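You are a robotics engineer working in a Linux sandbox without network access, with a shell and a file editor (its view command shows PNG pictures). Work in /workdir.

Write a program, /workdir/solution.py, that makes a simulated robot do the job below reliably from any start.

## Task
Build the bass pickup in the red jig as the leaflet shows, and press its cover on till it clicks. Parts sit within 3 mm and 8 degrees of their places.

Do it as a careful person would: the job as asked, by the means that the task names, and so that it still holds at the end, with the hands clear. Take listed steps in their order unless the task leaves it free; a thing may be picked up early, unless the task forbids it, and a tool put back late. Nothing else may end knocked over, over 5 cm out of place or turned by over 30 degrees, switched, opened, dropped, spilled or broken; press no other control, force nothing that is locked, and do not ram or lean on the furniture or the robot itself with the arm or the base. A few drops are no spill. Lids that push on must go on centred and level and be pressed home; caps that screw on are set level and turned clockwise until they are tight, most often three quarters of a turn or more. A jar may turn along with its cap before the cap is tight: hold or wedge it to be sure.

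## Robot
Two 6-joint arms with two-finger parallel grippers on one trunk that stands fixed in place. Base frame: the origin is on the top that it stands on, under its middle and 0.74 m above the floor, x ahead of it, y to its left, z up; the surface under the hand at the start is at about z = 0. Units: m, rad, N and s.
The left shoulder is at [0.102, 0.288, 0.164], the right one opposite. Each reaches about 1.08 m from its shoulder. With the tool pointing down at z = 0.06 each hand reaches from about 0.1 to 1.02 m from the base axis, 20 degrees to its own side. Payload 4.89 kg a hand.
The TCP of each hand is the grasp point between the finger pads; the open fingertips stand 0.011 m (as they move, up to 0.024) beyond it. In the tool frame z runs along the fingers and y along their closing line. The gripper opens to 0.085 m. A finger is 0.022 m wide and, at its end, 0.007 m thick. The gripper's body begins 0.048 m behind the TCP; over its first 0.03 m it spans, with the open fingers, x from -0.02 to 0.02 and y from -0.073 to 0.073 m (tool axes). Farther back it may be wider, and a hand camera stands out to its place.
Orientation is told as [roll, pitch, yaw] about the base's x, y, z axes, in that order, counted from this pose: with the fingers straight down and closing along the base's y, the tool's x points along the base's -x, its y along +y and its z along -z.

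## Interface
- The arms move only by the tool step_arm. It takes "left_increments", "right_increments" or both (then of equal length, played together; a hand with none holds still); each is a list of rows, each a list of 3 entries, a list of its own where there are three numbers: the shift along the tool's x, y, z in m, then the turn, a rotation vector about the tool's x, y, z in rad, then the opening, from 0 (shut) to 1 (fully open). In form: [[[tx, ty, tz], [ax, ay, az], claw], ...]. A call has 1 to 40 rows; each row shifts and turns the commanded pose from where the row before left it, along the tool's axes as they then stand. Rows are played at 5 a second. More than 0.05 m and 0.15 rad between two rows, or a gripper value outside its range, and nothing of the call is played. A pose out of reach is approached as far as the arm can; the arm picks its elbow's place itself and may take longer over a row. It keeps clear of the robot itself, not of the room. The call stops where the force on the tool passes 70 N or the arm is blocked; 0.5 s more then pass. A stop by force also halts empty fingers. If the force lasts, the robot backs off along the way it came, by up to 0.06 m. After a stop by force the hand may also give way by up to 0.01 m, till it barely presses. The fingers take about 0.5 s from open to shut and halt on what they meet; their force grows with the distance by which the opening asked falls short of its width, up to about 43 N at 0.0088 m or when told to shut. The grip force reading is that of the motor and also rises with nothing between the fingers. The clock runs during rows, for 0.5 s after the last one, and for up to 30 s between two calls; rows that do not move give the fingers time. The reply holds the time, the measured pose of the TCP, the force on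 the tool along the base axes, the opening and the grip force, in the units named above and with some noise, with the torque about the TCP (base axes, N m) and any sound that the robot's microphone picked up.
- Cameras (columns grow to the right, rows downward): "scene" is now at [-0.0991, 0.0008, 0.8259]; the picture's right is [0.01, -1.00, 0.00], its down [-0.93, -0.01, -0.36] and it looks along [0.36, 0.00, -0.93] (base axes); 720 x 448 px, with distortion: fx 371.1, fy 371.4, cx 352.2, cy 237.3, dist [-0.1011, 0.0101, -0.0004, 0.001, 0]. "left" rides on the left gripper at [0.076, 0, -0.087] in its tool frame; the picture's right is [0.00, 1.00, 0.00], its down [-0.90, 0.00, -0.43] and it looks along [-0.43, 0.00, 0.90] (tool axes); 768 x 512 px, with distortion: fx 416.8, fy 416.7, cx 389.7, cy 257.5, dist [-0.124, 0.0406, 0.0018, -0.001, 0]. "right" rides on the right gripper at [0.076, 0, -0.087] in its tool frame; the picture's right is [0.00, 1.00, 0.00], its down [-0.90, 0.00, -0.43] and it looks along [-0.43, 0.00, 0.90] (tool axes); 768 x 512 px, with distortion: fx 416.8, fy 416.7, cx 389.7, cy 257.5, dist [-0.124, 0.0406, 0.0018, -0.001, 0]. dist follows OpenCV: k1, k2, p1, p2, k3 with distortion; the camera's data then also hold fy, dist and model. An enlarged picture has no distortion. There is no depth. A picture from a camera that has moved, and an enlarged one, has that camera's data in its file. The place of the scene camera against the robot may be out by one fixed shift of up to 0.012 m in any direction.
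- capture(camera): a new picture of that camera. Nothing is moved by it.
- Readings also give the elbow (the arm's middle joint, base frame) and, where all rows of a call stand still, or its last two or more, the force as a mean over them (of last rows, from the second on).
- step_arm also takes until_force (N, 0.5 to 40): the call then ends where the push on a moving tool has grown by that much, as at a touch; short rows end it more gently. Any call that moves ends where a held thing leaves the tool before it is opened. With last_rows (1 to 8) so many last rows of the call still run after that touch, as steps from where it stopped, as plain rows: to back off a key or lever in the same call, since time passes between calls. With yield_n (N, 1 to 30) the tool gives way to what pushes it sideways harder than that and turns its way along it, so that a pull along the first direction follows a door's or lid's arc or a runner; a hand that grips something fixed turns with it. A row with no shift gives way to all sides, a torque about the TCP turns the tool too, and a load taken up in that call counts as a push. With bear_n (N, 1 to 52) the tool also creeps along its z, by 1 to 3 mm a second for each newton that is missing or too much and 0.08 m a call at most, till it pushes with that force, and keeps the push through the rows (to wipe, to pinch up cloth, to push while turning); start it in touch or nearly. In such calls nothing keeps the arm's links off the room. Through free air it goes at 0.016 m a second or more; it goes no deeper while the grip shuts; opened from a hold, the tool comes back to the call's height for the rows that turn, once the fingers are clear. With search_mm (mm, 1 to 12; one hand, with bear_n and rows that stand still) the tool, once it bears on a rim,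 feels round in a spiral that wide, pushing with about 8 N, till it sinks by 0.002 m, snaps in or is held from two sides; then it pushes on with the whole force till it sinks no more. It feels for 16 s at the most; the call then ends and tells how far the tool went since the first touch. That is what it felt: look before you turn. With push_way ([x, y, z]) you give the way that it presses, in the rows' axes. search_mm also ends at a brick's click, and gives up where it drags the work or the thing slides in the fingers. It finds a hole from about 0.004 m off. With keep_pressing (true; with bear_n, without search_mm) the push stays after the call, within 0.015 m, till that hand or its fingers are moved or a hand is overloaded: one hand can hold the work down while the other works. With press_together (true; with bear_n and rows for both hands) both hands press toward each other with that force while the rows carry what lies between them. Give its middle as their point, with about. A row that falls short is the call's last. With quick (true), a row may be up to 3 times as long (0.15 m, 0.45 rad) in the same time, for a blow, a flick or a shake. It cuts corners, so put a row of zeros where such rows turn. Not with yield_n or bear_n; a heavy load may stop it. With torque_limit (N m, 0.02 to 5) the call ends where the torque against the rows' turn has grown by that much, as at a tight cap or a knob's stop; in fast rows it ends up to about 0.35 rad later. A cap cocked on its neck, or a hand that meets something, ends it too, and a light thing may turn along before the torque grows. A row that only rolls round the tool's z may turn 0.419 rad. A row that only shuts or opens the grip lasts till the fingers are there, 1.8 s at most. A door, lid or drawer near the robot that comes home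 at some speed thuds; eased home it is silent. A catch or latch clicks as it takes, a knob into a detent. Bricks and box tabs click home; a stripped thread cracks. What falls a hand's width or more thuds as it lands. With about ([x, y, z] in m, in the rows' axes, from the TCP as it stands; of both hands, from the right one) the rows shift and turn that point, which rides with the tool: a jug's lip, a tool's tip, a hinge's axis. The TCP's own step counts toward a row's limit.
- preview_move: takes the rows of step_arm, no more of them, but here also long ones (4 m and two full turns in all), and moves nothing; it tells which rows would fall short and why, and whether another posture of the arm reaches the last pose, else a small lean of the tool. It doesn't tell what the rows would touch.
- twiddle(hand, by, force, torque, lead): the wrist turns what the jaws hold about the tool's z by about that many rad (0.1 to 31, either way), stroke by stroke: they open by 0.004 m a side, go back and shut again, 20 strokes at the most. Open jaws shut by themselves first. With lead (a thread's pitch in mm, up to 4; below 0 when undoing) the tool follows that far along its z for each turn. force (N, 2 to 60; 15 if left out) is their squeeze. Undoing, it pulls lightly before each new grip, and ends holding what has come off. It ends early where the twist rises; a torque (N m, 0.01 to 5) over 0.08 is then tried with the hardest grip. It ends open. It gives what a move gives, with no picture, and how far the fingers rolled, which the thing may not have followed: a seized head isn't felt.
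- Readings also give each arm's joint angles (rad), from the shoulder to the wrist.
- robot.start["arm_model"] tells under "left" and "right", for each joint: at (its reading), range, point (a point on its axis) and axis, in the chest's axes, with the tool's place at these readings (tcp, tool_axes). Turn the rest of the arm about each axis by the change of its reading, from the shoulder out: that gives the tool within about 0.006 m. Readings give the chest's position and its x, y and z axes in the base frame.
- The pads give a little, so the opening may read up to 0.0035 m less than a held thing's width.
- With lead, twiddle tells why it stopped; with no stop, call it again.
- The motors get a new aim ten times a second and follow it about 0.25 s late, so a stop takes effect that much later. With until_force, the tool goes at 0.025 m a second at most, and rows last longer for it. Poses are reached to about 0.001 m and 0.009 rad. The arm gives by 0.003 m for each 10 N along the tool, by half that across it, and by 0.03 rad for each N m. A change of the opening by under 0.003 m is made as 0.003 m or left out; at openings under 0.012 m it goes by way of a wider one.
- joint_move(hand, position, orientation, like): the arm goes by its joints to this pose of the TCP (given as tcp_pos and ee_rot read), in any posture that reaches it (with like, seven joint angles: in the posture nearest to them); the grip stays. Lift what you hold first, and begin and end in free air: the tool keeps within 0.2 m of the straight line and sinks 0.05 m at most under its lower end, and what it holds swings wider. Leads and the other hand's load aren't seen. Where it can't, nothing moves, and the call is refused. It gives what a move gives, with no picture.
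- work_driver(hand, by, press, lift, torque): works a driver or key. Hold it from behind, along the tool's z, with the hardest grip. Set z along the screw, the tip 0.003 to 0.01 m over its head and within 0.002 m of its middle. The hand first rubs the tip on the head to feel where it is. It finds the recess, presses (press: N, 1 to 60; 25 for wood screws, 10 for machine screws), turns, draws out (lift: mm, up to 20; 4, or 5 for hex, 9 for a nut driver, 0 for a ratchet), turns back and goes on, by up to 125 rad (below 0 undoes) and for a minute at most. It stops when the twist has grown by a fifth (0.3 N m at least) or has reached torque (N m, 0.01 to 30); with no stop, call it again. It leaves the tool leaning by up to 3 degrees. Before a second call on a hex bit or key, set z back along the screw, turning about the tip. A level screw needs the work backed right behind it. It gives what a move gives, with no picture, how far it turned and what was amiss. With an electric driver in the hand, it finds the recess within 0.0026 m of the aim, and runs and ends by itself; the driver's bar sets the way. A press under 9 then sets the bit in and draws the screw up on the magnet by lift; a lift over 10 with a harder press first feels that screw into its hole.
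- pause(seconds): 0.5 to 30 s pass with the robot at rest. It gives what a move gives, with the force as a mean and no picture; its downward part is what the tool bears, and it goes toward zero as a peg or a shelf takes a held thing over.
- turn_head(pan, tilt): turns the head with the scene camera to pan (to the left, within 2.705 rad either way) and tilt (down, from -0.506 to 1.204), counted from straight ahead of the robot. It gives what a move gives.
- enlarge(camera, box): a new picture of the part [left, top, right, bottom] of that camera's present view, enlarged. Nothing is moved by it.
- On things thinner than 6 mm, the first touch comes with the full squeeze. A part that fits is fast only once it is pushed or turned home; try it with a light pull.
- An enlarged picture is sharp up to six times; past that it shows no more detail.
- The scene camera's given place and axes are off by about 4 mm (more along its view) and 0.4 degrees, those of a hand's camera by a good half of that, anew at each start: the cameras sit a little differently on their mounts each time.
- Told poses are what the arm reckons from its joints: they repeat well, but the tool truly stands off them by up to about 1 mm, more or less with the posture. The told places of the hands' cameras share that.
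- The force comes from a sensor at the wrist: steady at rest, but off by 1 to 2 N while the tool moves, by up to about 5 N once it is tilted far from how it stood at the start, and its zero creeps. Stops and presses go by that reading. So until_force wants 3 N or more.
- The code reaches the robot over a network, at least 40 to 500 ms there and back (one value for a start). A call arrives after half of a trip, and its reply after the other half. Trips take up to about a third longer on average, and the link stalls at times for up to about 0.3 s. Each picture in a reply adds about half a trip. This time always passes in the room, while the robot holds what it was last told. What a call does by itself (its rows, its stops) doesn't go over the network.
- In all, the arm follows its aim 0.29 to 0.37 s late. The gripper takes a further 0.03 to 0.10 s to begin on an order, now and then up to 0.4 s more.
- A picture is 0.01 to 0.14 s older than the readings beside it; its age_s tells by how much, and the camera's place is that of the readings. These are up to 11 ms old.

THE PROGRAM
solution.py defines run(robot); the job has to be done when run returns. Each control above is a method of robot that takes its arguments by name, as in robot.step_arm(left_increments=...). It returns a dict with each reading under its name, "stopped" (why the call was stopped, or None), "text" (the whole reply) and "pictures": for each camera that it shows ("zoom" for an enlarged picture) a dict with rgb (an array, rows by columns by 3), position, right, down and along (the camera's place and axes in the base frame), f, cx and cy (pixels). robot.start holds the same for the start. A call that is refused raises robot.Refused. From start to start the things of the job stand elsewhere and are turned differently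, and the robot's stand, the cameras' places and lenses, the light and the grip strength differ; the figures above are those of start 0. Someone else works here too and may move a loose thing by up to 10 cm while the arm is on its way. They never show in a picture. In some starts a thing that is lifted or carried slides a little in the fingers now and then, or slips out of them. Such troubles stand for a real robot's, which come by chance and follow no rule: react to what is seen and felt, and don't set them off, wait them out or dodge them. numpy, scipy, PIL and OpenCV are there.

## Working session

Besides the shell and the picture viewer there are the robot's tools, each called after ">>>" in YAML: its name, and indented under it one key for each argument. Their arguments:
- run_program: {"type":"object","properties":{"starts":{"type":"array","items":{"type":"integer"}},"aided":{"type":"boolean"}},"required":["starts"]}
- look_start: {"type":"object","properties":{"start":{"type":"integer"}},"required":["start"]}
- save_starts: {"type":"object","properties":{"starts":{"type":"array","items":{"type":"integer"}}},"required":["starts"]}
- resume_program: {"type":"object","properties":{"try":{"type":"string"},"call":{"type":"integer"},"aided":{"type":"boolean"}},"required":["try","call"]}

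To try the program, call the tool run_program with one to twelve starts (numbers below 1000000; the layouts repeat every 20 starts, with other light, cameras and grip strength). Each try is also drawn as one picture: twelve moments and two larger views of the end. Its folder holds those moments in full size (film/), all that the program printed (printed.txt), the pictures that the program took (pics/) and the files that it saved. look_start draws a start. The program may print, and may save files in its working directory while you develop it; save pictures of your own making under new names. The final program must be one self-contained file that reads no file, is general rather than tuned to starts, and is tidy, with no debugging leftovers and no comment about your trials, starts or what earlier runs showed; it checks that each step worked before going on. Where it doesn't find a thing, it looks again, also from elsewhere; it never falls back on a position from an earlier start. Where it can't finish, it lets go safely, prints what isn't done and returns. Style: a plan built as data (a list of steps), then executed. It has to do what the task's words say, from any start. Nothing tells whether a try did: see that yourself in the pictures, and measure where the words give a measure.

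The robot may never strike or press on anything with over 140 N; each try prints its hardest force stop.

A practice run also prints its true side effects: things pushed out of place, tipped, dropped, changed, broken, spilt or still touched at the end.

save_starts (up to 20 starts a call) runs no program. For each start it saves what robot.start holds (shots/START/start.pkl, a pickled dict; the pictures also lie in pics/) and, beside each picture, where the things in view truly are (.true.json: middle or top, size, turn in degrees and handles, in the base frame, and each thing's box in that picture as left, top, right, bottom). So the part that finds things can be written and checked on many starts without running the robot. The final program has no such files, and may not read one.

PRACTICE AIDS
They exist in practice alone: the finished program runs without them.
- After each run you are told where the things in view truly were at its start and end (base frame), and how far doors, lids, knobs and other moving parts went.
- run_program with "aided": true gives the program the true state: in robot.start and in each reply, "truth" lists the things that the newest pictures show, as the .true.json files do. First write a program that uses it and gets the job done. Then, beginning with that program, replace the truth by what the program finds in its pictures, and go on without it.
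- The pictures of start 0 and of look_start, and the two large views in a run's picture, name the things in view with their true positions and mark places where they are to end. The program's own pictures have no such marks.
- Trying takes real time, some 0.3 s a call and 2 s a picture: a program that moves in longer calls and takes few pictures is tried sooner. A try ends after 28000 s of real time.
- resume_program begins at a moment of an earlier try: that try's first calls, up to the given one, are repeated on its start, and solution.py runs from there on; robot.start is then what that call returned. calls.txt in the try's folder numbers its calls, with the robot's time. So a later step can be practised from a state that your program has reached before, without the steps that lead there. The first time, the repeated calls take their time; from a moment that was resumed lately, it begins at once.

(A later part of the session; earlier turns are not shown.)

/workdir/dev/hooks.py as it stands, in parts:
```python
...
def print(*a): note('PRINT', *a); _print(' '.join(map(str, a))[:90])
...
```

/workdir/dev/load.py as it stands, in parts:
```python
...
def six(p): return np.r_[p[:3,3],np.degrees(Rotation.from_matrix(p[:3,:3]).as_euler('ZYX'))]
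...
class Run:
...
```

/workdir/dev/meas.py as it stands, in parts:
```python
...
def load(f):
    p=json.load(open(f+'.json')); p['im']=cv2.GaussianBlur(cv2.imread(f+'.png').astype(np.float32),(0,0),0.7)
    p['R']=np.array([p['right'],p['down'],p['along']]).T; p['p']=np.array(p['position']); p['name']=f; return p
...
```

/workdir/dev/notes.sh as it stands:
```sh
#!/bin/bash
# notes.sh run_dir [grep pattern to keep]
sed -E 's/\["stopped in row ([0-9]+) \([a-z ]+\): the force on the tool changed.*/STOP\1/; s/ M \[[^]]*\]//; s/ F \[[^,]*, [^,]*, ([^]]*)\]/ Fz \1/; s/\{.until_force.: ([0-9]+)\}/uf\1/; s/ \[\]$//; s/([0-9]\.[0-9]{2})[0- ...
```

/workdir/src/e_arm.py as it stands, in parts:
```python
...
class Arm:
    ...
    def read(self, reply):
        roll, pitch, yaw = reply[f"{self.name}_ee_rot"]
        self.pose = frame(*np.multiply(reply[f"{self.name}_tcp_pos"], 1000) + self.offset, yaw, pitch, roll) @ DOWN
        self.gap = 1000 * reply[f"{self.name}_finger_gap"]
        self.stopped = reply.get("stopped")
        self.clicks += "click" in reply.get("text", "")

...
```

>>> run_program:
  starts: [1,9,0,3,10,7]

```text
start 1: the program ran to its end; ended at 1453 s after 764 calls; force stops 0; side effects: none; picture: runs/016_start1/film.png
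truly, at the start (base frame, m): brass baseplate middle [0.325, 0.215, 0.027], turned -90.0 degrees; maple spacer middle [0.242, 0.265, 0.02], turned -90.0 degrees; maple spacer middle [0.242, 0.22, 0.02], turned -90.0 degrees; alnico bar middle [0.24, 0.15, 0.02], turned -90.0 degrees; wound coil middle [0.415, -0.135, 0.015], turned -90.0 degrees; wound coil middle [0.36, -0.135, 0.015], turned -90.0 degrees; pole piece middle [0.226, -0.116, 0.02], turned 126.0 degrees; pole piece middle [0.127, -0.09, 0.011], turned -104.0 degrees; pole piece middle [0.129, -0.212, 0.011], turned -69.0 degrees; pole piece middle [0.23, -0.212, 0.02], turned -74.0 degrees; pole piece middle [0.17, -0.106, 0.011], turned -175.0 degrees; pole piece middle [0.224, -0.036, 0.02], turned 24.0 degrees; pole piece middle [0.088, -0.159, 0.011], turned 131.0 degrees; pickup cover middle [0.412, 0.215, 0.02], turned -90.0 degrees; pickup leaflet middle [0.568, 0.071, 0.133], turned -90.0 degrees; yellow duster middle [0.432, -0.408, 0.022], its own corners [[0.554, -0.389, 0.021], [0.492, -0.415, 0.0], [0.324, -0.393, 0.002], [0.299, -0.414, 0.025]], 20% lying open
truly, at the end (base frame, m): brass baseplate middle [0.332, 0.038, 0.03], turned -90.0 degrees; wound coil middle [0.32, 0.039, 0.035], turned -90.0 degrees; wound coil middle [0.344, 0.039, 0.035], turned -90.0 degrees; pole piece middle [0.319, 0.048, 0.034], turned 135.0 degrees; pole piece middle [0.343, 0.029, 0.034], turned -105.0 degrees; pole piece middle [0.319, 0.068, 0.034], turned -72.0 degrees; pole piece middle [0.343, 0.067, 0.034], turned -30.0 degrees; pole piece middle [0.32, 0.01, 0.034], turned -165.0 degrees; pole piece middle [0.344, 0.01, 0.034], turned 19.0 degrees; pole piece middle [0.319, 0.029,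 0.034], turned -29.0 degrees; pole piece middle [0.344, 0.049, 0.034], turned 134.0 degrees; pickup cover middle [0.332, 0.038, 0.034], turned -90.0 degrees; orange t-shirt middle [0.479, 0.482, 0.037], its own corners (two of the hem, then the upper outer ends) [[0.488, 0.566, 0.002], [0.505, 0.474, 0.002], [0.378, 0.465, 0.001], [0.553, 0.54, 0.001]], the middle of its top edge [0.416, 0.387, 0.002], 17% lying open; yellow duster middle [0.432, -0.408, 0.022], its own corners [[0.554, -0.389, 0.021], [0.492, -0.415, 0.0], [0.324, -0.393, 0.002], [0.299, -0.414, 0.025]], 20% lying open
baseplate into the jig: the fingers did not close on the baseplate
baseplate into the jig: the fingers did not close on the baseplate
baseplate into the jig: the left arm stopped on its way: stopped in row 7 (left hand): the
baseplate into the jig: the right arm stopped on its way: stopped in row 20 (right hand): 
front coil onto its pins: the right arm stopped on its way: stopped in row 8 (right hand):
pole piece 2 into the rear coil: the pole piece does not enter
pole piece 2 into the rear coil: the fingers did not close on the pole piece
pole piece 2 into the rear coil: the fingers did not close on the pole piece
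no click

start 9: the program ran to its end; ended at 822 s after 510 calls; force stops 0; side effects: none; picture: runs/016_start9/film.png
truly, at the start (base frame, m): brass baseplate middle [0.325, 0.215, 0.027], turned -90.0 degrees; maple spacer middle [0.242, 0.265, 0.02], turned -90.0 degrees; maple spacer middle [0.242, 0.22, 0.02], turned -90.0 degrees; alnico bar middle [0.24, 0.15, 0.02], turned -90.0 degrees; wound coil middle [0.418, -0.029, 0.015], turned 84.0 degrees; wound coil middle [0.354, -0.171, 0.015], turned 92.0 degrees; pole piece middle [0.433, -0.257, 0.011], turned -15.0 degrees; pickup cover middle [0.412, 0.215, 0.02], turned -90.0 degrees; pickup leaflet middle [0.583, 0.071, 0.133], turned -96.0 degrees; yellow duster middle [0.432, -0.408, 0.022], its own corners [[0.554, -0.389, 0.021], [0.492, -0.415, 0.0], [0.324, -0.393, 0.002], [0.299, -0.414, 0.025]], 20% lying open; pickup jig middle [0.33, 0.04, 0.016], turned -90.0 degrees; pickup job board middle [0.33, 0.04, 0.009], turned -90.0 degrees; orange t-shirt middle [0.479, 0.482, 0.037], its own corners (two of the hem, then the upper outer ends) [[0.488, 0.566, 0.002], [0.505, 0.474, 0.002], [0.378, 0.465, 0.001], [0.553, 0.54, 0.001]], the middle of its top edge [0.416, 0.387, 0.002], 17% lying open
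truly, at the end (base frame, m): brass baseplate middle [0.332, 0.039, 0.03], turned -90.0 degrees; wound coil middle [0.32, 0.038, 0.035], turned 90.0 degrees; wound coil middle [0.343, 0.039, 0.035], turned 90.0 degrees; pole piece middle [0.344, 0.029, 0.034], turned -166.0 degrees; pole piece middle [0.32, 0.01, 0.034], turned -20.0 degrees; pole piece middle [0.32, 0.067, 0.034], turned 129.0 degrees; pole piece middle [0.343, 0.067, 0.034], turned 29.0 degrees; pole piece middle [0.32, 0.028, 0.034], turned -52.0 degrees; pole piece middle [0.32, 0.047, 0.034], turned 164.0 degrees; pole piece middle [0.343, 0.01, 0.034], turned 103.0 degrees; pole piece middle [0.344, 0.048, 0.034], turned 30.0 degrees; pickup cover middle [0.332, 0.039, 0.034], turned -90.0 degrees; orange t-shirt middle [0.479, 0.482, 0.037], its own corners (two of the hem, then the upper outer ends) [[0.488, 0.566, 0.002], [0.505, 0.474, 0.002], [0.378, 0.465, 0.001], [0.553, 0.54, 0.001]], the middle of its top edge [0.416, 0.387, 0.002], 17% lying open; yellow duster middle [0.432, -0.408, 0.022], its own corners [[0.554, -0.389, 0.021], [0.492, -0.415, 0.0], [0.324, -0.393, 0.002], [0.299, -0.414, 0.025]], 20% lying open
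no click

start 0: the program ran to its end; ended at 1011 s after 591 calls; force stops 0; side effects: none; picture: runs/016_start0/film.png
truly, at the start (base frame, m): brass baseplate middle [0.285, 0.233, 0.027], turned -87.0 degrees; maple spacer middle [0.192, 0.27, 0.02], turned -90.0 degrees; alnico bar middle [0.19, 0.2, 0.02], turned -90.0 degrees; wound coil middle [0.402, -0.11, 0.012], turned 89.0 degrees; wound coil middle [0.31, -0.085, 0.015], turned -90.0 degrees; pole piece middle [0.153, 0.01, 0.005], turned 89.0 degrees; pickup cover middle [0.362, 0.265, 0.02], turned -90.0 degrees; orange t-shirt middle [0.429, 0.532, 0.037], its own corners (two of the hem, then the upper outer ends) [[0.438, 0.616, 0.002], [0.455, 0.524, 0.002], [0.328, 0.515, 0.001], [0.503, 0.59, 0.001]], the middle of its top edge [0.366, 0.437, 0.002], 17% lying open; pickup leaflet middle [0.525, 0.14, 0.133], turned -90.0 degrees; yellow duster middle [0.382, -0.358, 0.022], its own corners [[0.504, -0.339, 0.021], [0.442, -0.365, 0.0], [0.274, -0.343, 0.002], [0.249, -0.364, 0.025]], 20% lying open; pickup jig middle [0.28, 0.09, 0.016], turned -90.0 degrees; pickup job board middle [0.28, 0.09, 0.009], turned -90.0 degrees
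truly, at the end (base frame, m): brass baseplate middle [0.282, 0.088, 0.03], turned -90.0 degrees; wound coil middle [0.294, 0.088, 0.035], turned 90.0 degrees; wound coil middle [0.27, 0.088, 0.035], turned -90.0 degrees; pole piece middle [0.27, 0.097, 0.034], turned -103.0 degrees; pole piece middle [0.294, 0.116, 0.034], turned -134.0 degrees; pole piece middle [0.295, 0.079, 0.034], turned 101.0 degrees; pole piece middle [0.271, 0.078, 0.034], turned -17.0 degrees; pole piece middle [0.294, 0.097, 0.034], turned -109.0 degrees; pole piece middle [0.27, 0.116, 0.034], turned 47.0 degrees; pole piece middle [0.294, 0.06, 0.034], turned -134.0 degrees; pole piece middle [0.27, 0.059, 0.034], turned 120.0 degrees; pickup cover middle [0.282, 0.088, 0.034], turned -90.0 degrees; orange t-shirt middle [0.429, 0.532, 0.037], its own corners (two of the hem, then the upper outer ends) [[0.438, 0.616, 0.002], [0.455, 0.524, 0.002], [0.328, 0.515, 0.001], [0.503, 0.59, 0.001]], the middle of its top edge [0.366, 0.437, 0.002], 17% lying open; yellow duster middle [0.382, -0.358, 0.022], its own corners [[0.504, -0.339, 0.021], [0.442, -0.365, 0.0], [0.274, -0.343, 0.002], [0.249, -0.364, 0.025]], 20% lying open
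pole piece 1 into the front coil: the fingers did not close on the pole piece
solution.py:1633: UserWarning: Gimbal lock detected. Setting third angle to zero since it is not possible to uniquely determine all angles.
  _wrap(Builder, 'approach', lambda o, s, p, g: f"{o} v{len(LOG['views']) - 1} {p.shape.name} {six(p.pose)} {p.score:.2f} {_g(g, p)}")
solution.py:1622: UserWarning: Gimbal lock detected. Setting third angle to zero since it is not possible to uniquely determine all angles.
  if say: note(name, say(out, *a, **k))
no click

start 3: the program ran to its end; ended at 1109 s after 633 calls; force stops 0; side effects: none; picture: runs/016_start3/film.png
truly, at the start (base frame, m): brass baseplate middle [0.275, 0.115, 0.027], turned -90.0 degrees; maple spacer middle [0.192, 0.165, 0.02], turned -90.0 degrees; maple spacer middle [0.192, 0.12, 0.02], turned -90.0 degrees; alnico bar middle [0.19, 0.05, 0.02], turned -90.0 degrees; wound coil middle [0.365, -0.235, 0.015], turned -90.0 degrees; wound coil middle [0.31, -0.235, 0.015], turned -90.0 degrees; pole piece middle [0.17, -0.098, 0.02], turned 75.0 degrees; pole piece middle [0.117, -0.247, 0.011], turned -109.0 degrees; pole piece middle [0.137, -0.241, 0.005], turned 104.0 degrees; pole piece middle [0.13, -0.086, 0.011], turned -21.0 degrees; pickup cover middle [0.362, 0.115, 0.02], turned -90.0 degrees; yellow duster middle [0.382, -0.508, 0.022], its own corners [[0.504, -0.489, 0.021], [0.442, -0.514, 0.0], [0.274, -0.492, 0.002], [0.249, -0.514, 0.025]], 20% lying open; pickup leaflet middle [0.528, -0.006, 0.133], turned -92.0 degrees; pickup jig middle [0.28, -0.06, 0.016], turned -90.0 degrees; pickup job board middle [0.28, -0.06, 0.009], turned -90.0 degrees
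truly, at the end (base frame, m): brass baseplate middle [0.281, -0.062, 0.03], turned -90.0 degrees; wound coil middle [0.293, -0.062, 0.035], turned -90.0 degrees; wound coil middle [0.269, -0.061, 0.035], turned -90.0 degrees; pole piece middle [0.27, -0.09, 0.034], turned 75.0 degrees; pole piece middle [0.27, -0.052, 0.034], turned 97.0 degrees; pole piece middle [0.292, -0.072, 0.034], turned -106.0 degrees; pole piece middle [0.293, -0.053, 0.034], turned -151.0 degrees; pole piece middle [0.269, -0.033, 0.034], turned -17.0 degrees; pole piece middle [0.269, -0.071, 0.034], turned -51.0 degrees; pole piece middle [0.293, -0.034, 0.034], turned -113.0 degrees; pole piece middle [0.292, -0.091, 0.034], turned -118.0 degrees; pickup cover middle [0.281, -0.062, 0.034], turned -90.0 degrees; yellow duster middle [0.382, -0.508, 0.022], its own corners [[0.504, -0.489, 0.021], [0.442, -0.514, 0.0], [0.274, -0.492, 0.002], [0.249, -0.514, 0.025]], 20% lying open; orange t-shirt middle [0.429, 0.383, 0.037], its own corners (two of the hem, then the upper outer ends) [[0.438, 0.466, 0.002], [0.455, 0.375, 0.002], [0.327, 0.365, 0.001], [0.503, 0.44, 0.001]], the middle of its top edge [0.365, 0.287, 0.002], 17% lying open
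baseplate into the jig: the baseplate has slid too far in the fingers
baseplate into the jig: the fingers did not close on the baseplate
baseplate into the jig: the fingers did not close on the baseplate
no click

start 10: the program ran to its end; ended at 1155 s after 608 calls; force stops 0; side effects: none; picture: runs/016_start10/film.png
truly, at the start (base frame, m): brass baseplate middle [0.322, 0.16, 0.024], turned 175.0 degrees; maple spacer middle [0.242, 0.265, 0.02], turned -90.0 degrees; maple spacer middle [0.242, 0.22, 0.02], turned -90.0 degrees; alnico bar middle [0.24, 0.15, 0.02], turned -90.0 degrees; wound coil middle [0.415, -0.135, 0.015], turned -90.0 degrees; wound coil middle [0.332, -0.134, 0.015], turned -86.0 degrees; pickup cover middle [0.412, 0.215, 0.02], turned -90.0 degrees; pickup leaflet middle [0.58, 0.141, 0.133], turned -93.0 degrees; yellow duster middle [0.432, -0.408, 0.022], its own corners [[0.554, -0.389, 0.021], [0.492, -0.414, 0.0], [0.324, -0.392, 0.002], [0.299, -0.414, 0.025]], 20% lying open; pickup jig middle [0.33, 0.04, 0.016], turned -90.0 degrees; pickup job board middle [0.33, 0.04, 0.009], turned -90.0 degrees; orange t-shirt middle [0.479, 0.483, 0.037], its own corners (two of the hem, then the upper outer ends) [[0.488, 0.566, 0.002], [0.505, 0.475, 0.002], [0.377, 0.465, 0.001], [0.553, 0.54, 0.001]], the middle of its top edge [0.415, 0.387, 0.002], 17% lying open
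truly, at the end (base frame, m): brass baseplate middle [0.332, 0.039, 0.03], turned 90.0 degrees; wound coil middle [0.32, 0.039, 0.035], turned -90.0 degrees; wound coil middle [0.344, 0.039, 0.035], turned -90.0 degrees; pole piece middle [0.319, 0.03, 0.034], turned -162.0 degrees; pole piece middle [0.319, 0.011, 0.034], turned 174.0 degrees; pole piece middle [0.344, 0.03, 0.034], turned -57.0 degrees; pole piece middle [0.344, 0.048, 0.034], turned -73.0 degrees; pole piece middle [0.344, 0.011, 0.034], turned -160.0 degrees; pole piece middle [0.32, 0.068, 0.034], turned -45.0 degrees; pole piece middle [0.32, 0.049, 0.034], turned 54.0 degrees; pole piece middle [0.344, 0.068, 0.034], turned 133.0 degrees; pickup cover middle [0.332, 0.039, 0.034], turned -90.0 degrees; orange t-shirt middle [0.479, 0.483, 0.037], its own corners (two of the hem, then the upper outer ends) [[0.488, 0.566, 0.002], [0.505, 0.475, 0.002], [0.377, 0.465, 0.001], [0.553, 0.54, 0.001]], the middle of its top edge [0.415, 0.387, 0.002], 17% lying open; yellow duster middle [0.432, -0.408, 0.022], its own corners [[0.554, -0.389, 0.021], [0.492, -0.414, 0.0], [0.324, -0.392, 0.002], [0.299, -0.414, 0.025]], 20% lying open
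pole piece 1 into the rear coil: the pole piece does not enter
pole piece 1 into the rear coil: the pole piece slipped out
no click

start 7: the program ran to its end; ended at 13683 s after 7551 calls; force stops 0; side effects: none; picture: runs/016_start7/film.png
truly, at the start (base frame, m): brass baseplate middle [0.225, 0.265, 0.027], turned -90.0 degrees; alnico bar middle [0.14, 0.2, 0.02], turned -90.0 degrees; wound coil middle [0.353, -0.118, 0.014], turned 1.0 degrees; wound coil middle [0.258, -0.129, 0.015], turned 89.0 degrees; pole piece middle [0.183, -0.196, 0.011], turned 157.0 degrees; pole piece middle [0.116, -0.181, 0.005], turned 180.0 degrees; pole piece middle [0.152, -0.182, 0.005], turned -180.0 degrees; pole piece middle [0.128, -0.198, 0.011], turned 74.0 degrees; pickup cover middle [0.312, 0.249, 0.02], turned -114.0 degrees; orange t-shirt middle [0.379, 0.532, 0.037], its own corners (two of the hem, then the upper outer ends) [[0.388, 0.616, 0.002], [0.405, 0.524, 0.002], [0.278, 0.515, 0.001], [0.453, 0.59, 0.001]], the middle of its top edge [0.316, 0.437, 0.002], 17% lying open; pickup leaflet middle [0.479, 0.176, 0.133], turned -92.0 degrees; yellow duster middle [0.332, -0.358, 0.022], its own corners [[0.454, -0.339, 0.021], [0.392, -0.365, 0.0], [0.224, -0.343, 0.002], [0.199, -0.364, 0.025]], 20% lying open
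truly, at the end (base frame, m): brass baseplate middle [0.23, 0.09, 0.03], turned -90.0 degrees; maple spacer middle [0.231, 0.13, 0.026], turned -90.0 degrees; alnico bar middle [0.14, 0.2, 0.02], turned -90.0 degrees; wound coil middle [0.353, -0.118, 0.014], turned 1.0 degrees; wound coil middle [0.258, -0.129, 0.015], turned 89.0 degrees; pole piece middle [0.183, -0.196, 0.011], turned 157.0 degrees; pole piece middle [0.116, -0.181, 0.005], turned 180.0 degrees; pole piece middle [0.152, -0.182, 0.005], turned -180.0 degrees; pole piece middle [0.128, -0.198, 0.011], turned 74.0 degrees; pickup cover middle [0.312, 0.249, 0.02], turned -114.0 degrees; orange t-shirt middle [0.379, 0.532, 0.037], its own corners (two of the hem, then the upper outer ends) [[0.388, 0.616, 0.002], [0.405, 0.524, 0.002], [0.278, 0.515, 0.001], [0.453, 0.59, 0.001]], the middle of its top edge [0.316, 0.437, 0.002], 17% lying open; yellow duster middle [0.332, -0.358, 0.022], its own corners [[0.454, -0.339, 0.021], [0.392, -0.365, 0.0], [0.224, -0.343, 0.002], [0.199, -0.364, 0.025]], 20% lying open; pickup leaflet middle [0.479, 0.176, 0.133], turned -92.0 degrees
right spacer onto its pins: no spacer can be taken
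right spacer onto its pins: no spacer can be taken
right spacer onto its pins: no spacer can be taken
right spacer onto its pins: no spacer can be taken
right spacer onto its pins: no spacer can be taken
right spacer onto its pins: no spacer can be taken
right spacer onto its pins: no spacer can be taken
right spacer onto its pins: no spacer can be taken
, step.title); note('==== STEP', step.title); return _carry_out(s, step)
                                                                      ~~~~~~~~~~^^^^^^^^^
  File "solution.py", line 1428, in carry_out
    raise Setback("every attempt has failed")
<run_path>.Setback: every attempt has failed
```

```bash
cd /workdir; for s in 9 0; do W=230 dev/notes.sh runs/016_start$s | sed -n '/STEP cover/,$p' | grep -v "follow_jig"; done; grep -h -o -i -E "sound[^]]*" runs/016_*/notes.txt | sort | uniq -c | sort -rn | head; grep -h -i -E "click|thud" runs/016_start*/calls.txt | head -5
```

```text
 472  751.0 ==== STEP cover on till it clicks
 478  765.5 approach True v97 cover [411.8,213.34,19.86,89.82,-0.02,0.0] 0.90 left w54 open66 tilt0 hold[0.0,0.0,20.75]
 480  769.1   call uf4 z 0.0435 Fz 0.2 gap 0.0659
 483  773.5 take gap 54.0
 487  776.7   fit 533 v 99 refit_load cover 0.82 [0.29,-0.06,0.26,-0.03,0.17,0.1]
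 487  776.7   fit 534 v 99 refit_load cover 0.82 [0.19,-0.06,0.42,-0.04,0.08,0.09]
 487  776.7   fit 535 v 99 refit_load cover 0.82 [0.36,-0.07,0.18,-0.04,0.23,0.08]
 487  776.7   fit 536 v 99 line_up baseplate's pins 0.00 [0.0,0.0,0.0,0.0,0.0,0.0]
 489  780.5   call uf3 z 0.0743 Fz -0.1 gap 0.054
 490  782.8   call uf8 z 0.0558 Fz 2.1 gap 0.054
 495  792.4   call uf4 z 0.0694 Fz 0.7 gap 0.0 STOP12
 495  792.4 height_felt 1.1
 496  796.1   call {'bear_n': 20} z 0.0676 Fz 20.8 gap 0.0 ['heard: snap']
 498  798.6   call uf4 z 0.0681 Fz 1.3 gap 0.0 STOP2
 498  798.6 height_felt -0.2
 499  802.3   call {'bear_n': 35} z 0.0674 Fz 36.8 gap 0.0
 501  804.9   call uf4 z 0.068 Fz 6.0 gap 0.0 STOP2
 501  804.9 height_felt -0.3
 502  808.6   call {'bear_n': 50} z 0.0673 Fz 49.6 gap 0.0
 504  811.0   call uf4 z 0.0679 Fz 5.0 gap 0.0 STOP2
 504  811.0 height_felt -0.4
 508  814.9   fit 538 v 101 is_in_seat cover 0.86 [0.83,-0.59,-0.02,0.01,0.0,0.02]
 508  814.9 is_in_seat True
 508  814.9 PRINT no click
 553  940.3 ==== STEP cover on till it clicks
 559  955.1 approach True v109 cover [362.9,264.14,19.95,89.93,0.0,0.0] 0.87 left w54 open66 tilt0 hold[0.0,0.0,20.75]
 561  958.8   call uf4 z 0.0434 Fz 0.4 gap 0.0664
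 564  963.3 take gap 54.0
 568  966.8   fit 705 v 111 refit_load cover 0.81 [-0.05,-0.26,0.08,-0.03,0.03,0.01]
 568  966.8   fit 706 v 111 refit_load cover 0.80 [-0.1,-0.25,0.16,-0.03,-0.03,0.02]
 568  966.8   fit 707 v 111 refit_load cover 0.81 [-0.06,-0.26,0.08,-0.03,0.03,0.01]
 568  966.8   fit 708 v 111 line_up baseplate's pins 0.00 [0.0,0.0,0.0,0.0,0.0,0.0]
 570  970.4   call uf3 z 0.0741 Fz -0.4 gap 0.054
 571  973.0   call uf8 z 0.0557 Fz 1.4 gap 0.054 STOP8
 576  982.3   call uf4 z 0.0693 Fz 1.3 gap 0.0 STOP12
 576  982.3 height_felt 1.0
 577  986.0   call {'bear_n': 20} z 0.0676 Fz 20.1 gap 0.0 ['heard: snap']
 579  988.5   call uf4 z 0.0682 Fz 0.4 gap 0.0 STOP2
 579  988.5 height_felt -0.1
 580  992.2   call {'bear_n': 35} z 0.0676 Fz 34.0 gap 0.0
 582  994.8   call uf4 z 0.0681 Fz 2.7 gap 0.0 STOP2
 582  994.8 height_felt -0.2
 583  998.5   call {'bear_n': 50} z 0.0673 Fz 51.7 gap 0.0
 585 1001.2   call uf4 z 0.0681 Fz 2.7 gap 0.0 STOP2
 585 1001.2 height_felt -0.2
 589 1004.9   fit 710 v 113 is_in_seat cover 0.84 [0.16,-0.79,-0.02,-0.01,-0.0,-0.1]
 589 1004.9 is_in_seat True
 589 1004.9 PRINT no click
```

View /workdir/runs/016_start9/film.png

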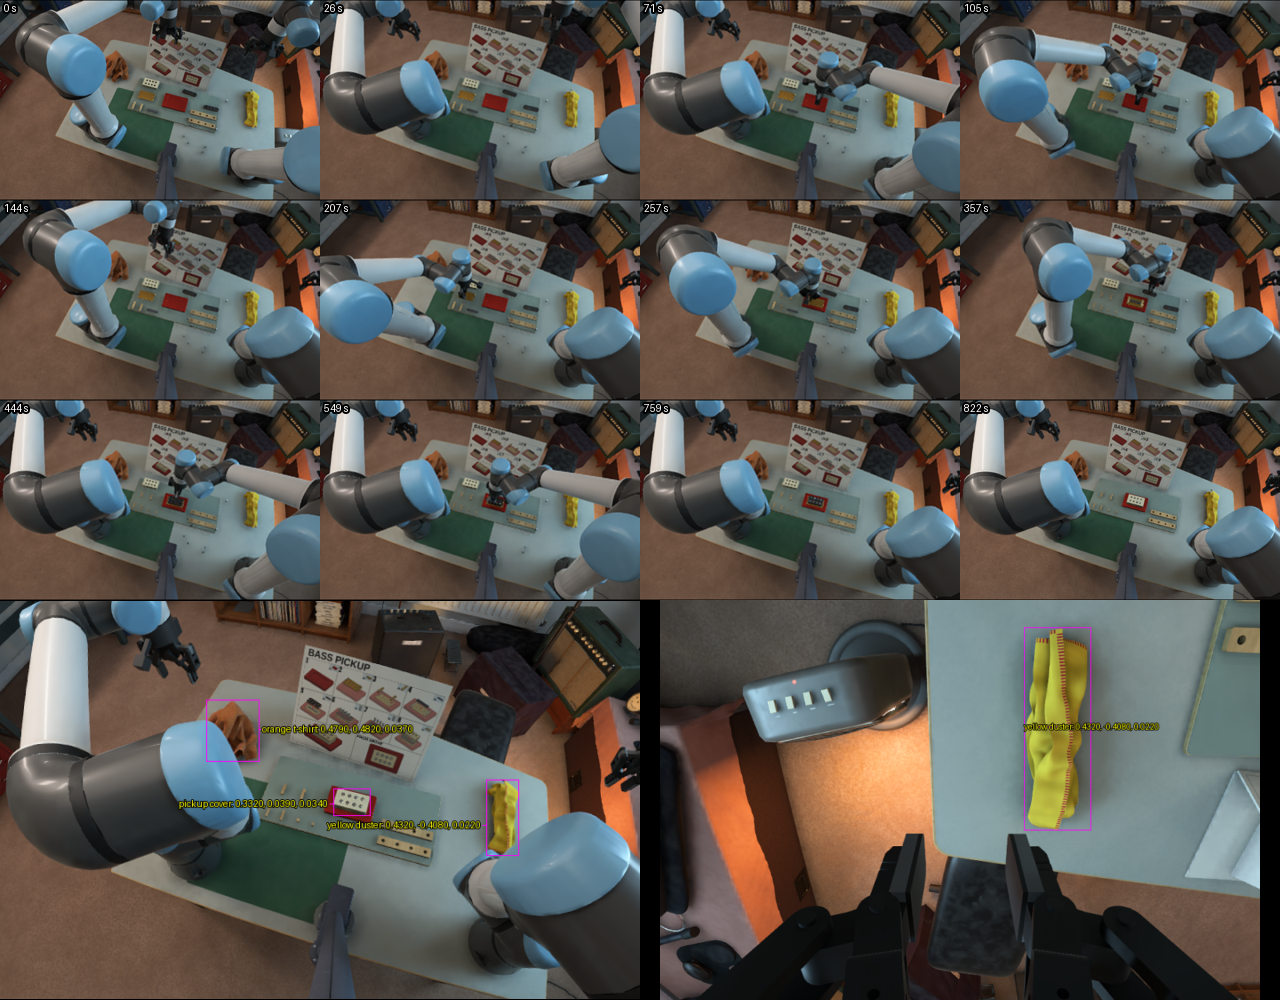

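```bash
cd /workdir; export OMP_NUM_THREADS=1; cat > /tmp/j.py <<'E'
exec(open('/workdir/dev/load.py').read())
for d in sys.argv[1:]:
    r=Run(d); j0=None
    for i,f in enumerate(r.log['fits']):
        if f['tag']=='follow_jig':
            j0=f['guess'] if j0 is None else j0
            m=r.log['views'][f['views'][0]]; e=(six(f['pose'])-six(j0)); print('%d%s %.1f,%.1f'%(m['n'],m['arm'][0],e[0],e[1]),end=' | ')
    print()
E
python3 /tmp/j.py runs/016_start9 runs/016_start0; grep -E "call" runs/016_start9/notes.txt | grep -E "stopped|bear" | sed -E 's/\["stopped.*//' | cut -c1-120 | head -24; grep -m1 "the force on the tool changed" runs/016_start9/notes.txt;  grep -h -o -E "heard: [a-z ,]*" runs/016_*/notes.txt | sort | uniq -c
```

```text
117l 0.2,0.5 | 128l 0.1,0.4 | 141l 0.8,0.4 | 153l 0.6,0.4 | 166l 0.8,0.2 | 187l 0.8,0.2 | 200l 0.3,-0.3 | 212l 0.1,-0.2 | 225l -0.0,-0.2 | 237l -0.0,0.0 | 259r -0.1,0.3 | 271r 0.2,0.4 | 284r 0.5,0.1 | 296r 0.6,0.1 | 309r 0.1,0.4 | 321r -0.1,0.5 | 334r -0.3,0.5 | 346r 0.5,0.2 | 359r 0.4,0.5 | 371r 0.4,0.4 | 384r 0.6,0.3 | 396r 0.7,0.1 | 409r 0.1,0.4 | 421r 0.5,0.4 | 434r 0.1,0.5 | 446r -0.0,0.5 | 459r 0.2,0.4 | 471r 0.3,0.2 | 486l 0.1,-0.3 | 507l 1.4,-0.7 | 
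121l 0.1,-0.5 | 132l -0.2,-0.3 | 145l 0.7,-0.6 | 163l 0.5,-0.3 | 176l 0.5,-0.5 | 194l 0.3,0.3 | 207l 0.1,-0.2 | 219l -0.0,0.1 | 234r -0.2,0.5 | 246r -0.0,-0.2 | 280r 0.3,0.5 | 292r 0.3,-0.2 | 332r 0.1,0.3 | 344r 0.1,0.1 | 357r 0.2,0.4 | 369r -0.1,0.3 | 382r 0.1,0.4 | 394r 0.1,0.4 | 407r 0.5,-0.3 | 419r 0.5,-0.3 | 432r -0.0,0.3 | 444r 0.3,0.5 | 457r 0.3,0.5 | 469r 0.3,0.4 | 512r 0.2,0.2 | 524r 0.3,-0.3 | 537r 0.2,-0.1 | 552r 0.4,0.4 | 567l 0.1,0.4 | 588l 1.4,-0.9 | 
  39   80.8   call {'until_force': 4} z 0.0464 F [0.0, 0.6, 0.4] M [-0.05, -0.06, 0.04] gap 0.0 
  63  128.5   call {'until_force': 4} z 0.0462 F [0.3, -0.7, 1.3] M [0.11, 0.07, 0.02] gap 0.0 
 125  230.0   call {'until_force': 4} z 0.047 F [0.1, -0.3, 0.4] M [0.05, 0.01, 0.02] gap 0.0215 
 150  265.7   call {'until_force': 4} z 0.0528 F [0.3, 0.2, 1.0] M [-0.04, 0.0, 0.01] gap 0.0048 
 169  290.6   call {'until_force': 3} z 0.0647 F [-0.1, -0.3, 0.4] M [0.05, -0.01, 0.0] gap 0.0096 
 172  294.7   call {'until_force': 3} z 0.0647 F [0.3, -0.3, 0.2] M [0.04, 0.05, 0.02] gap 0.0096 
 175  299.3   call {'until_force': 3} z 0.065 F [0.0, -0.3, 0.7] M [0.02, -0.02, 0.02] gap 0.0096 
 184  314.8   call {'until_force': 4} z 0.0529 F [0.0, -0.5, 0.9] M [0.07, -0.01, -0.01] gap 0.0052 
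 209  348.9   call {'until_force': 4} z 0.0524 F [0.6, 0.1, 1.3] M [-0.02, 0.06, -0.03] gap 0.0 
 234  381.6   call {'until_force': 4} z 0.0645 F [0.4, -0.2, 1.1] M [0.03, 0.05, -0.01] gap 0.0 
 268  435.4   call {'until_force': 4} z 0.0648 F [-0.3, 0.6, 0.8] M [-0.05, -0.02, 0.03] gap 0.0 
 293  472.6   call {'until_force': 4} z 0.0688 F [-0.5, -0.1, 0.4] M [0.01, -0.07, 0.04] gap 0.0 
 318  511.4   call {'until_force': 4} z 0.0688 F [-0.4, -0.1, 0.6] M [0.05, -0.05, 0.01] gap 0.0 
 343  549.2   call {'until_force': 4} z 0.0688 F [-0.2, 0.7, 0.1] M [-0.08, 0.01, 0.03] gap 0.0 
 368  588.7   call {'until_force': 4} z 0.0688 F [-0.3, 0.8, 0.6] M [-0.09, 0.0, 0.04] gap 0.0 
 393  627.8   call {'until_force': 4} z 0.0689 F [-0.8, -0.4, 2.7] M [-0.05, -0.08, 0.02] gap 0.0 
 418  665.8   call {'until_force': 4} z 0.0688 F [-0.5, -0.1, 0.0] M [0.01, -0.09, 0.04] gap 0.0 
 443  706.6   call {'until_force': 4} z 0.0688 F [-0.2, 0.0, 0.3] M [-0.03, -0.02, 0.03] gap 0.0 
 468  747.6   call {'until_force': 4} z 0.0689 F [-0.3, 0.3, 0.1] M [-0.05, -0.01, 0.02] gap 0.0 
 495  792.4   call {'until_force': 4} z 0.0694 F [0.5, 0.2, 0.7] M [-0.06, 0.08, 0.02] gap 0.0 
 496  796.1   call {'bear_n': 20} z 0.0676 F [-2.7, 0.6, 20.8] M [0.01, 0.12, 0.01] gap 0.0 ['heard: snap']
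 498  798.6   call {'until_force': 4} z 0.0681 F [0.3, 0.1, 1.3] M [-0.03, 0.05, 0.0] gap 0.0 
 499  802.3   call {'bear_n': 35} z 0.0674 F [-6.6, 3.6, 36.8] M [0.09, 0.22, 0.0] gap 0.0 []
 501  804.9   call {'until_force': 4} z 0.068 F [-3.2, 0.0, 6.0] M [0.02, 0.08, 0.01] gap 0.0 
  39   80.8   call {'until_force': 4} z 0.0464 F [0.0, 0.6, 0.4] M [-0.05, -0.06, 0.04] gap 0.0 ["stopped in row 5 (right hand): the force on the tool changed by as much as was asked; the commanded pose now lies on the row's line, as far along as the tool got"]
      5 heard: snap
```

```bash
cd /workdir; W=200 dev/notes.sh runs/016_start1 | sed -n '/STEP baseplate/,/STEP left spacer/p' | grep -v -E "follow_jig|SETBACK"; echo; W=200 dev/notes.sh runs/016_start3 | sed -n '/STEP baseplate/,/STEP left spacer/p' | grep -v -E "follow_jig|SETBACK"
```

```text
 103  209.3 ==== STEP baseplate into the jig
 109  222.4 approach True v25 baseplate [323.48,215.56,18.45,90.02,-0.02,-0.0] 0.74 left w54 open66 tilt0 hold[0.0,0.0,19.2]
 111  226.2   call uf4 z 0.041 Fz 0.1 gap 0.066
 113  229.1 PRINT baseplate into the jig: the fingers did not close on the baseplate
 118  236.4   fit 286 v 26 check_jig jig 0.91 [-0.16,0.3,-0.01,-0.0,-0.0,0.07]
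 121  240.8 search [324. 216.  16.] (110,) v27
 125  248.4 approach True v28 baseplate [325.78,215.89,18.24,89.98,0.02,-0.0] 0.72 left w54 open66 tilt0 hold[0.0,0.0,19.2]
 127  252.4   call uf4 z 0.0409 Fz 0.2 gap 0.066
 129  255.6 PRINT baseplate into the jig: the fingers did not close on the baseplate
 134  262.2   fit 329 v 29 check_jig jig 0.91 [0.31,-0.17,-0.01,0.0,0.0,-0.01]
 137  266.6 search [326. 216.  16.] (110,) v30
 141  274.4 approach True v31 baseplate [323.31,215.62,18.42,90.0,-0.01,0.0] 0.74 left w54 open66 tilt0 hold[0.0,0.0,19.2]
 143  278.2   call uf4 z 0.0405 Fz 0.9 gap 0.0664
 146  283.0 take gap 54.0
 148  285.3   call {} z 0.0788 Fz 0.2 gap 0.048 ['stopped in row 7 (left hand): the held thing left the tool; the commanded pose is now the measured one']
 148  285.3 PRINT baseplate into the jig: the left arm stopped on its way: stopped in row 7 (left hand): the held thing left the tool; the commanded pose is now the measured one
 151  288.2   fit 367 v 32 check_jig jig 0.91 [-0.27,-0.02,-0.01,0.0,0.0,-0.01]
 154  291.8 search [338. 117.  16.] (110,) v33
 158  299.7 approach True v34 baseplate [334.95,172.64,16.68,89.99,-8.73,0.84] 0.67 left w54 open66 tilt9 hold[0.0,0.0,19.2]
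 160  303.8   call uf4 z 0.0385 Fz 0.1 gap 0.066
 163  308.5 take gap 54.0
 166  314.8   fit 397 v 35 refit_load baseplate 0.75 [-0.07,0.18,-0.2,0.07,0.28,-0.01]
 166  314.8   fit 398 v 35 refit_load baseplate 0.77 [0.06,0.18,-0.52,0.07,0.56,-0.01]
 166  314.8   fit 399 v 35 refit_load baseplate 0.75 [-0.07,0.18,-0.23,0.07,0.34,-0.01]
 168  319.0   call uf3 z 0.0205 Fz 1.0 gap 0.054 STOP7
 170  322.6 set_down [368.46,-299.68,1.25,89.96,0.0,0.0]
 177  344.4 approach True v36 baseplate [367.84,-299.72,1.27,89.68,0.0,-0.02] 0.77 right w54 open66 tilt0 hold[0.0,0.0,19.2]
 179  348.4   call uf4 z 0.0225 Fz 0.5 gap 0.0664
 182  353.2 take gap 54.0
 184  358.2   call {} z 0.07 Fz 0.4 gap 0.0484 ['stopped in row 20 (right hand): the held thing left the tool; the commanded pose is now the measured one']
 184  358.2 PRINT baseplate into the jig: the right arm stopped on its way: stopped in row 20 (right hand): the held thing left the tool; the commanded pose is now the measured one
 187  361.3   fit 405 v 37 check_jig jig 0.81 [-0.05,-0.59,0.13,-0.0,0.0,-0.08]
 190  364.7 search [327.  40.  16.] (110,) v38
 194  371.7 approach False v39 baseplate [338.44,20.83,23.95,89.79,0.02,-0.02] 0.73 right w54 open66 tilt0 hold[0.0,0.0,19.2]
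 197  376.8 approach True v40 baseplate [338.43,20.34,24.1,89.89,0.0,-0.01] 0.73 right w27 open39 tilt0 hold[40.0,0.0,28.76]
 199  380.8   call uf4 z 0.0553 Fz 0.9 gap 0.0396
 202  386.5 take gap 26.8
 205  388.3   fit 433 v 42 refit_load baseplate 0.74 [0.79,0.2,0.21,0.07,-0.13,-0.31]
 205  388.3   fit 434 v 42 refit_load baseplate 0.75 [0.52,0.27,0.98,0.06,-0.8,-0.26]
 205  388.3   fit 435 v 42 refit_load baseplate 0.75 [0.86,0.21,0.25,0.09,-0.3,-0.35]
 207  392.6   call uf3 z 0.0503 Fz 0.7 gap 0.0268
 212  403.0   call uf4 z 0.0462 Fz 0.9 gap 0.022 STOP12
 212  403.0 height_felt 0.6
 216  406.8   fit 437 v 44 is_in_seat baseplate's pins 0.72 [0.02,-0.21,-0.04,-0.0,0.0,0.4]
 216  406.8 is_in_seat True
 216  406.8 ==== STEP left spacer onto its pins

 103  199.4 ==== STEP baseplate into the jig
 109  212.2 approach True v25 baseplate [273.75,115.19,18.02,90.11,0.0,-0.02] 0.76 left w54 open66 tilt0 hold[0.0,0.0,19.2]
 111  215.9   call uf4 z 0.0402 Fz 0.9 gap 0.0665
 114  220.5 take gap 53.9
 118  224.1   fit 340 v 27 refit_load baseplate 0.68 [-0.5,0.36,-0.26,0.09,-0.7,-0.05]
 118  224.1   fit 341 v 27 refit_load baseplate 0.62 [-0.07,0.26,-0.28,0.02,-1.24,-0.08]
 118  224.1   fit 342 v 27 refit_load baseplate 0.68 [-0.62,0.33,-0.04,0.08,-0.96,-0.11]
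 118  224.1 PRINT baseplate into the jig: the baseplate has slid too far in the fingers
 122  232.4   fit 343 v 28 refit_load baseplate 0.74 [0.09,0.23,0.2,0.1,0.15,0.12]
 122  232.4   fit 344 v 28 refit_load baseplate 0.74 [-0.02,0.24,0.42,0.1,0.02,0.1]
 122  232.4   fit 345 v 28 refit_load baseplate 0.73 [0.11,0.26,0.14,0.07,0.22,0.09]
 124  236.5   call uf3 z 0.0204 Fz 1.2 gap 0.0539 STOP8
 126  239.9 set_down [339.51,-400.38,1.25,90.19,0.0,0.0]
 129  245.5   fit 346 v 29 check_jig jig 0.91 [0.38,-0.34,-0.13,0.0,-0.0,0.01]
 132  248.6 search [278. -61.  16.] (110,) v30
 138  264.3 approach True v31 baseplate [339.97,-400.37,1.29,90.1,0.01,-0.01] 0.80 right w54 open66 tilt0 hold[0.0,0.0,19.2]
 140  268.2   call uf4 z 0.0233 Fz -0.1 gap 0.0665
 142  271.0 PRINT baseplate into the jig: the fingers did not close on the baseplate
 147  280.8   fit 361 v 32 check_jig jig 0.93 [-0.48,0.46,-0.11,0.0,0.0,0.12]
 150  285.8 search [ 341. -400.   16.] (110,) v33
 154  292.8 approach True v34 baseplate [343.01,-400.27,1.2,90.26,0.03,-0.01] 0.81 right w54 open66 tilt0 hold[0.0,0.0,19.2]
 156  296.4   call uf4 z 0.0232 Fz -0.2 gap 0.0665
 158  299.6 PRINT baseplate into the jig: the fingers did not close on the baseplate
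 163  309.5   fit 379 v 35 check_jig jig 0.94 [0.03,0.07,-0.08,0.0,-0.0,-0.02]
 166  314.3 search [ 344. -400.   16.] (110,) v36
 170  321.9 approach True v37 baseplate [341.96,-400.94,1.57,90.26,-0.03,0.0] 0.79 right w54 open66 tilt0 hold[0.0,0.0,19.2]
 172  325.7   call uf4 z 0.0228 Fz 0.2 gap 0.0661
 175  330.5 take gap 53.9
 179  335.9   fit 400 v 39 refit_load baseplate 0.69 [0.1,0.42,0.01,0.03,-0.15,0.13]
 179  335.9   fit 401 v 39 refit_load baseplate 0.70 [0.06,0.43,0.12,0.03,-0.26,0.14]
 179  335.9   fit 402 v 39 refit_load baseplate 0.69 [-0.39,0.45,0.15,0.04,0.12,0.04]
 181  339.4   call uf3 z 0.0434 Fz -1.3 gap 0.0539
 186  348.8   call uf4 z 0.0465 Fz 0.3 gap 0.0224 STOP12
 186  348.8 height_felt 0.6
 190  352.4   fit 404 v 41 is_in_seat baseplate's pins 0.72 [0.22,-0.08,-0.04,-0.0,-0.0,0.33]
 190  352.4 is_in_seat True
 190  352.4 ==== STEP left spacer onto its pins
```

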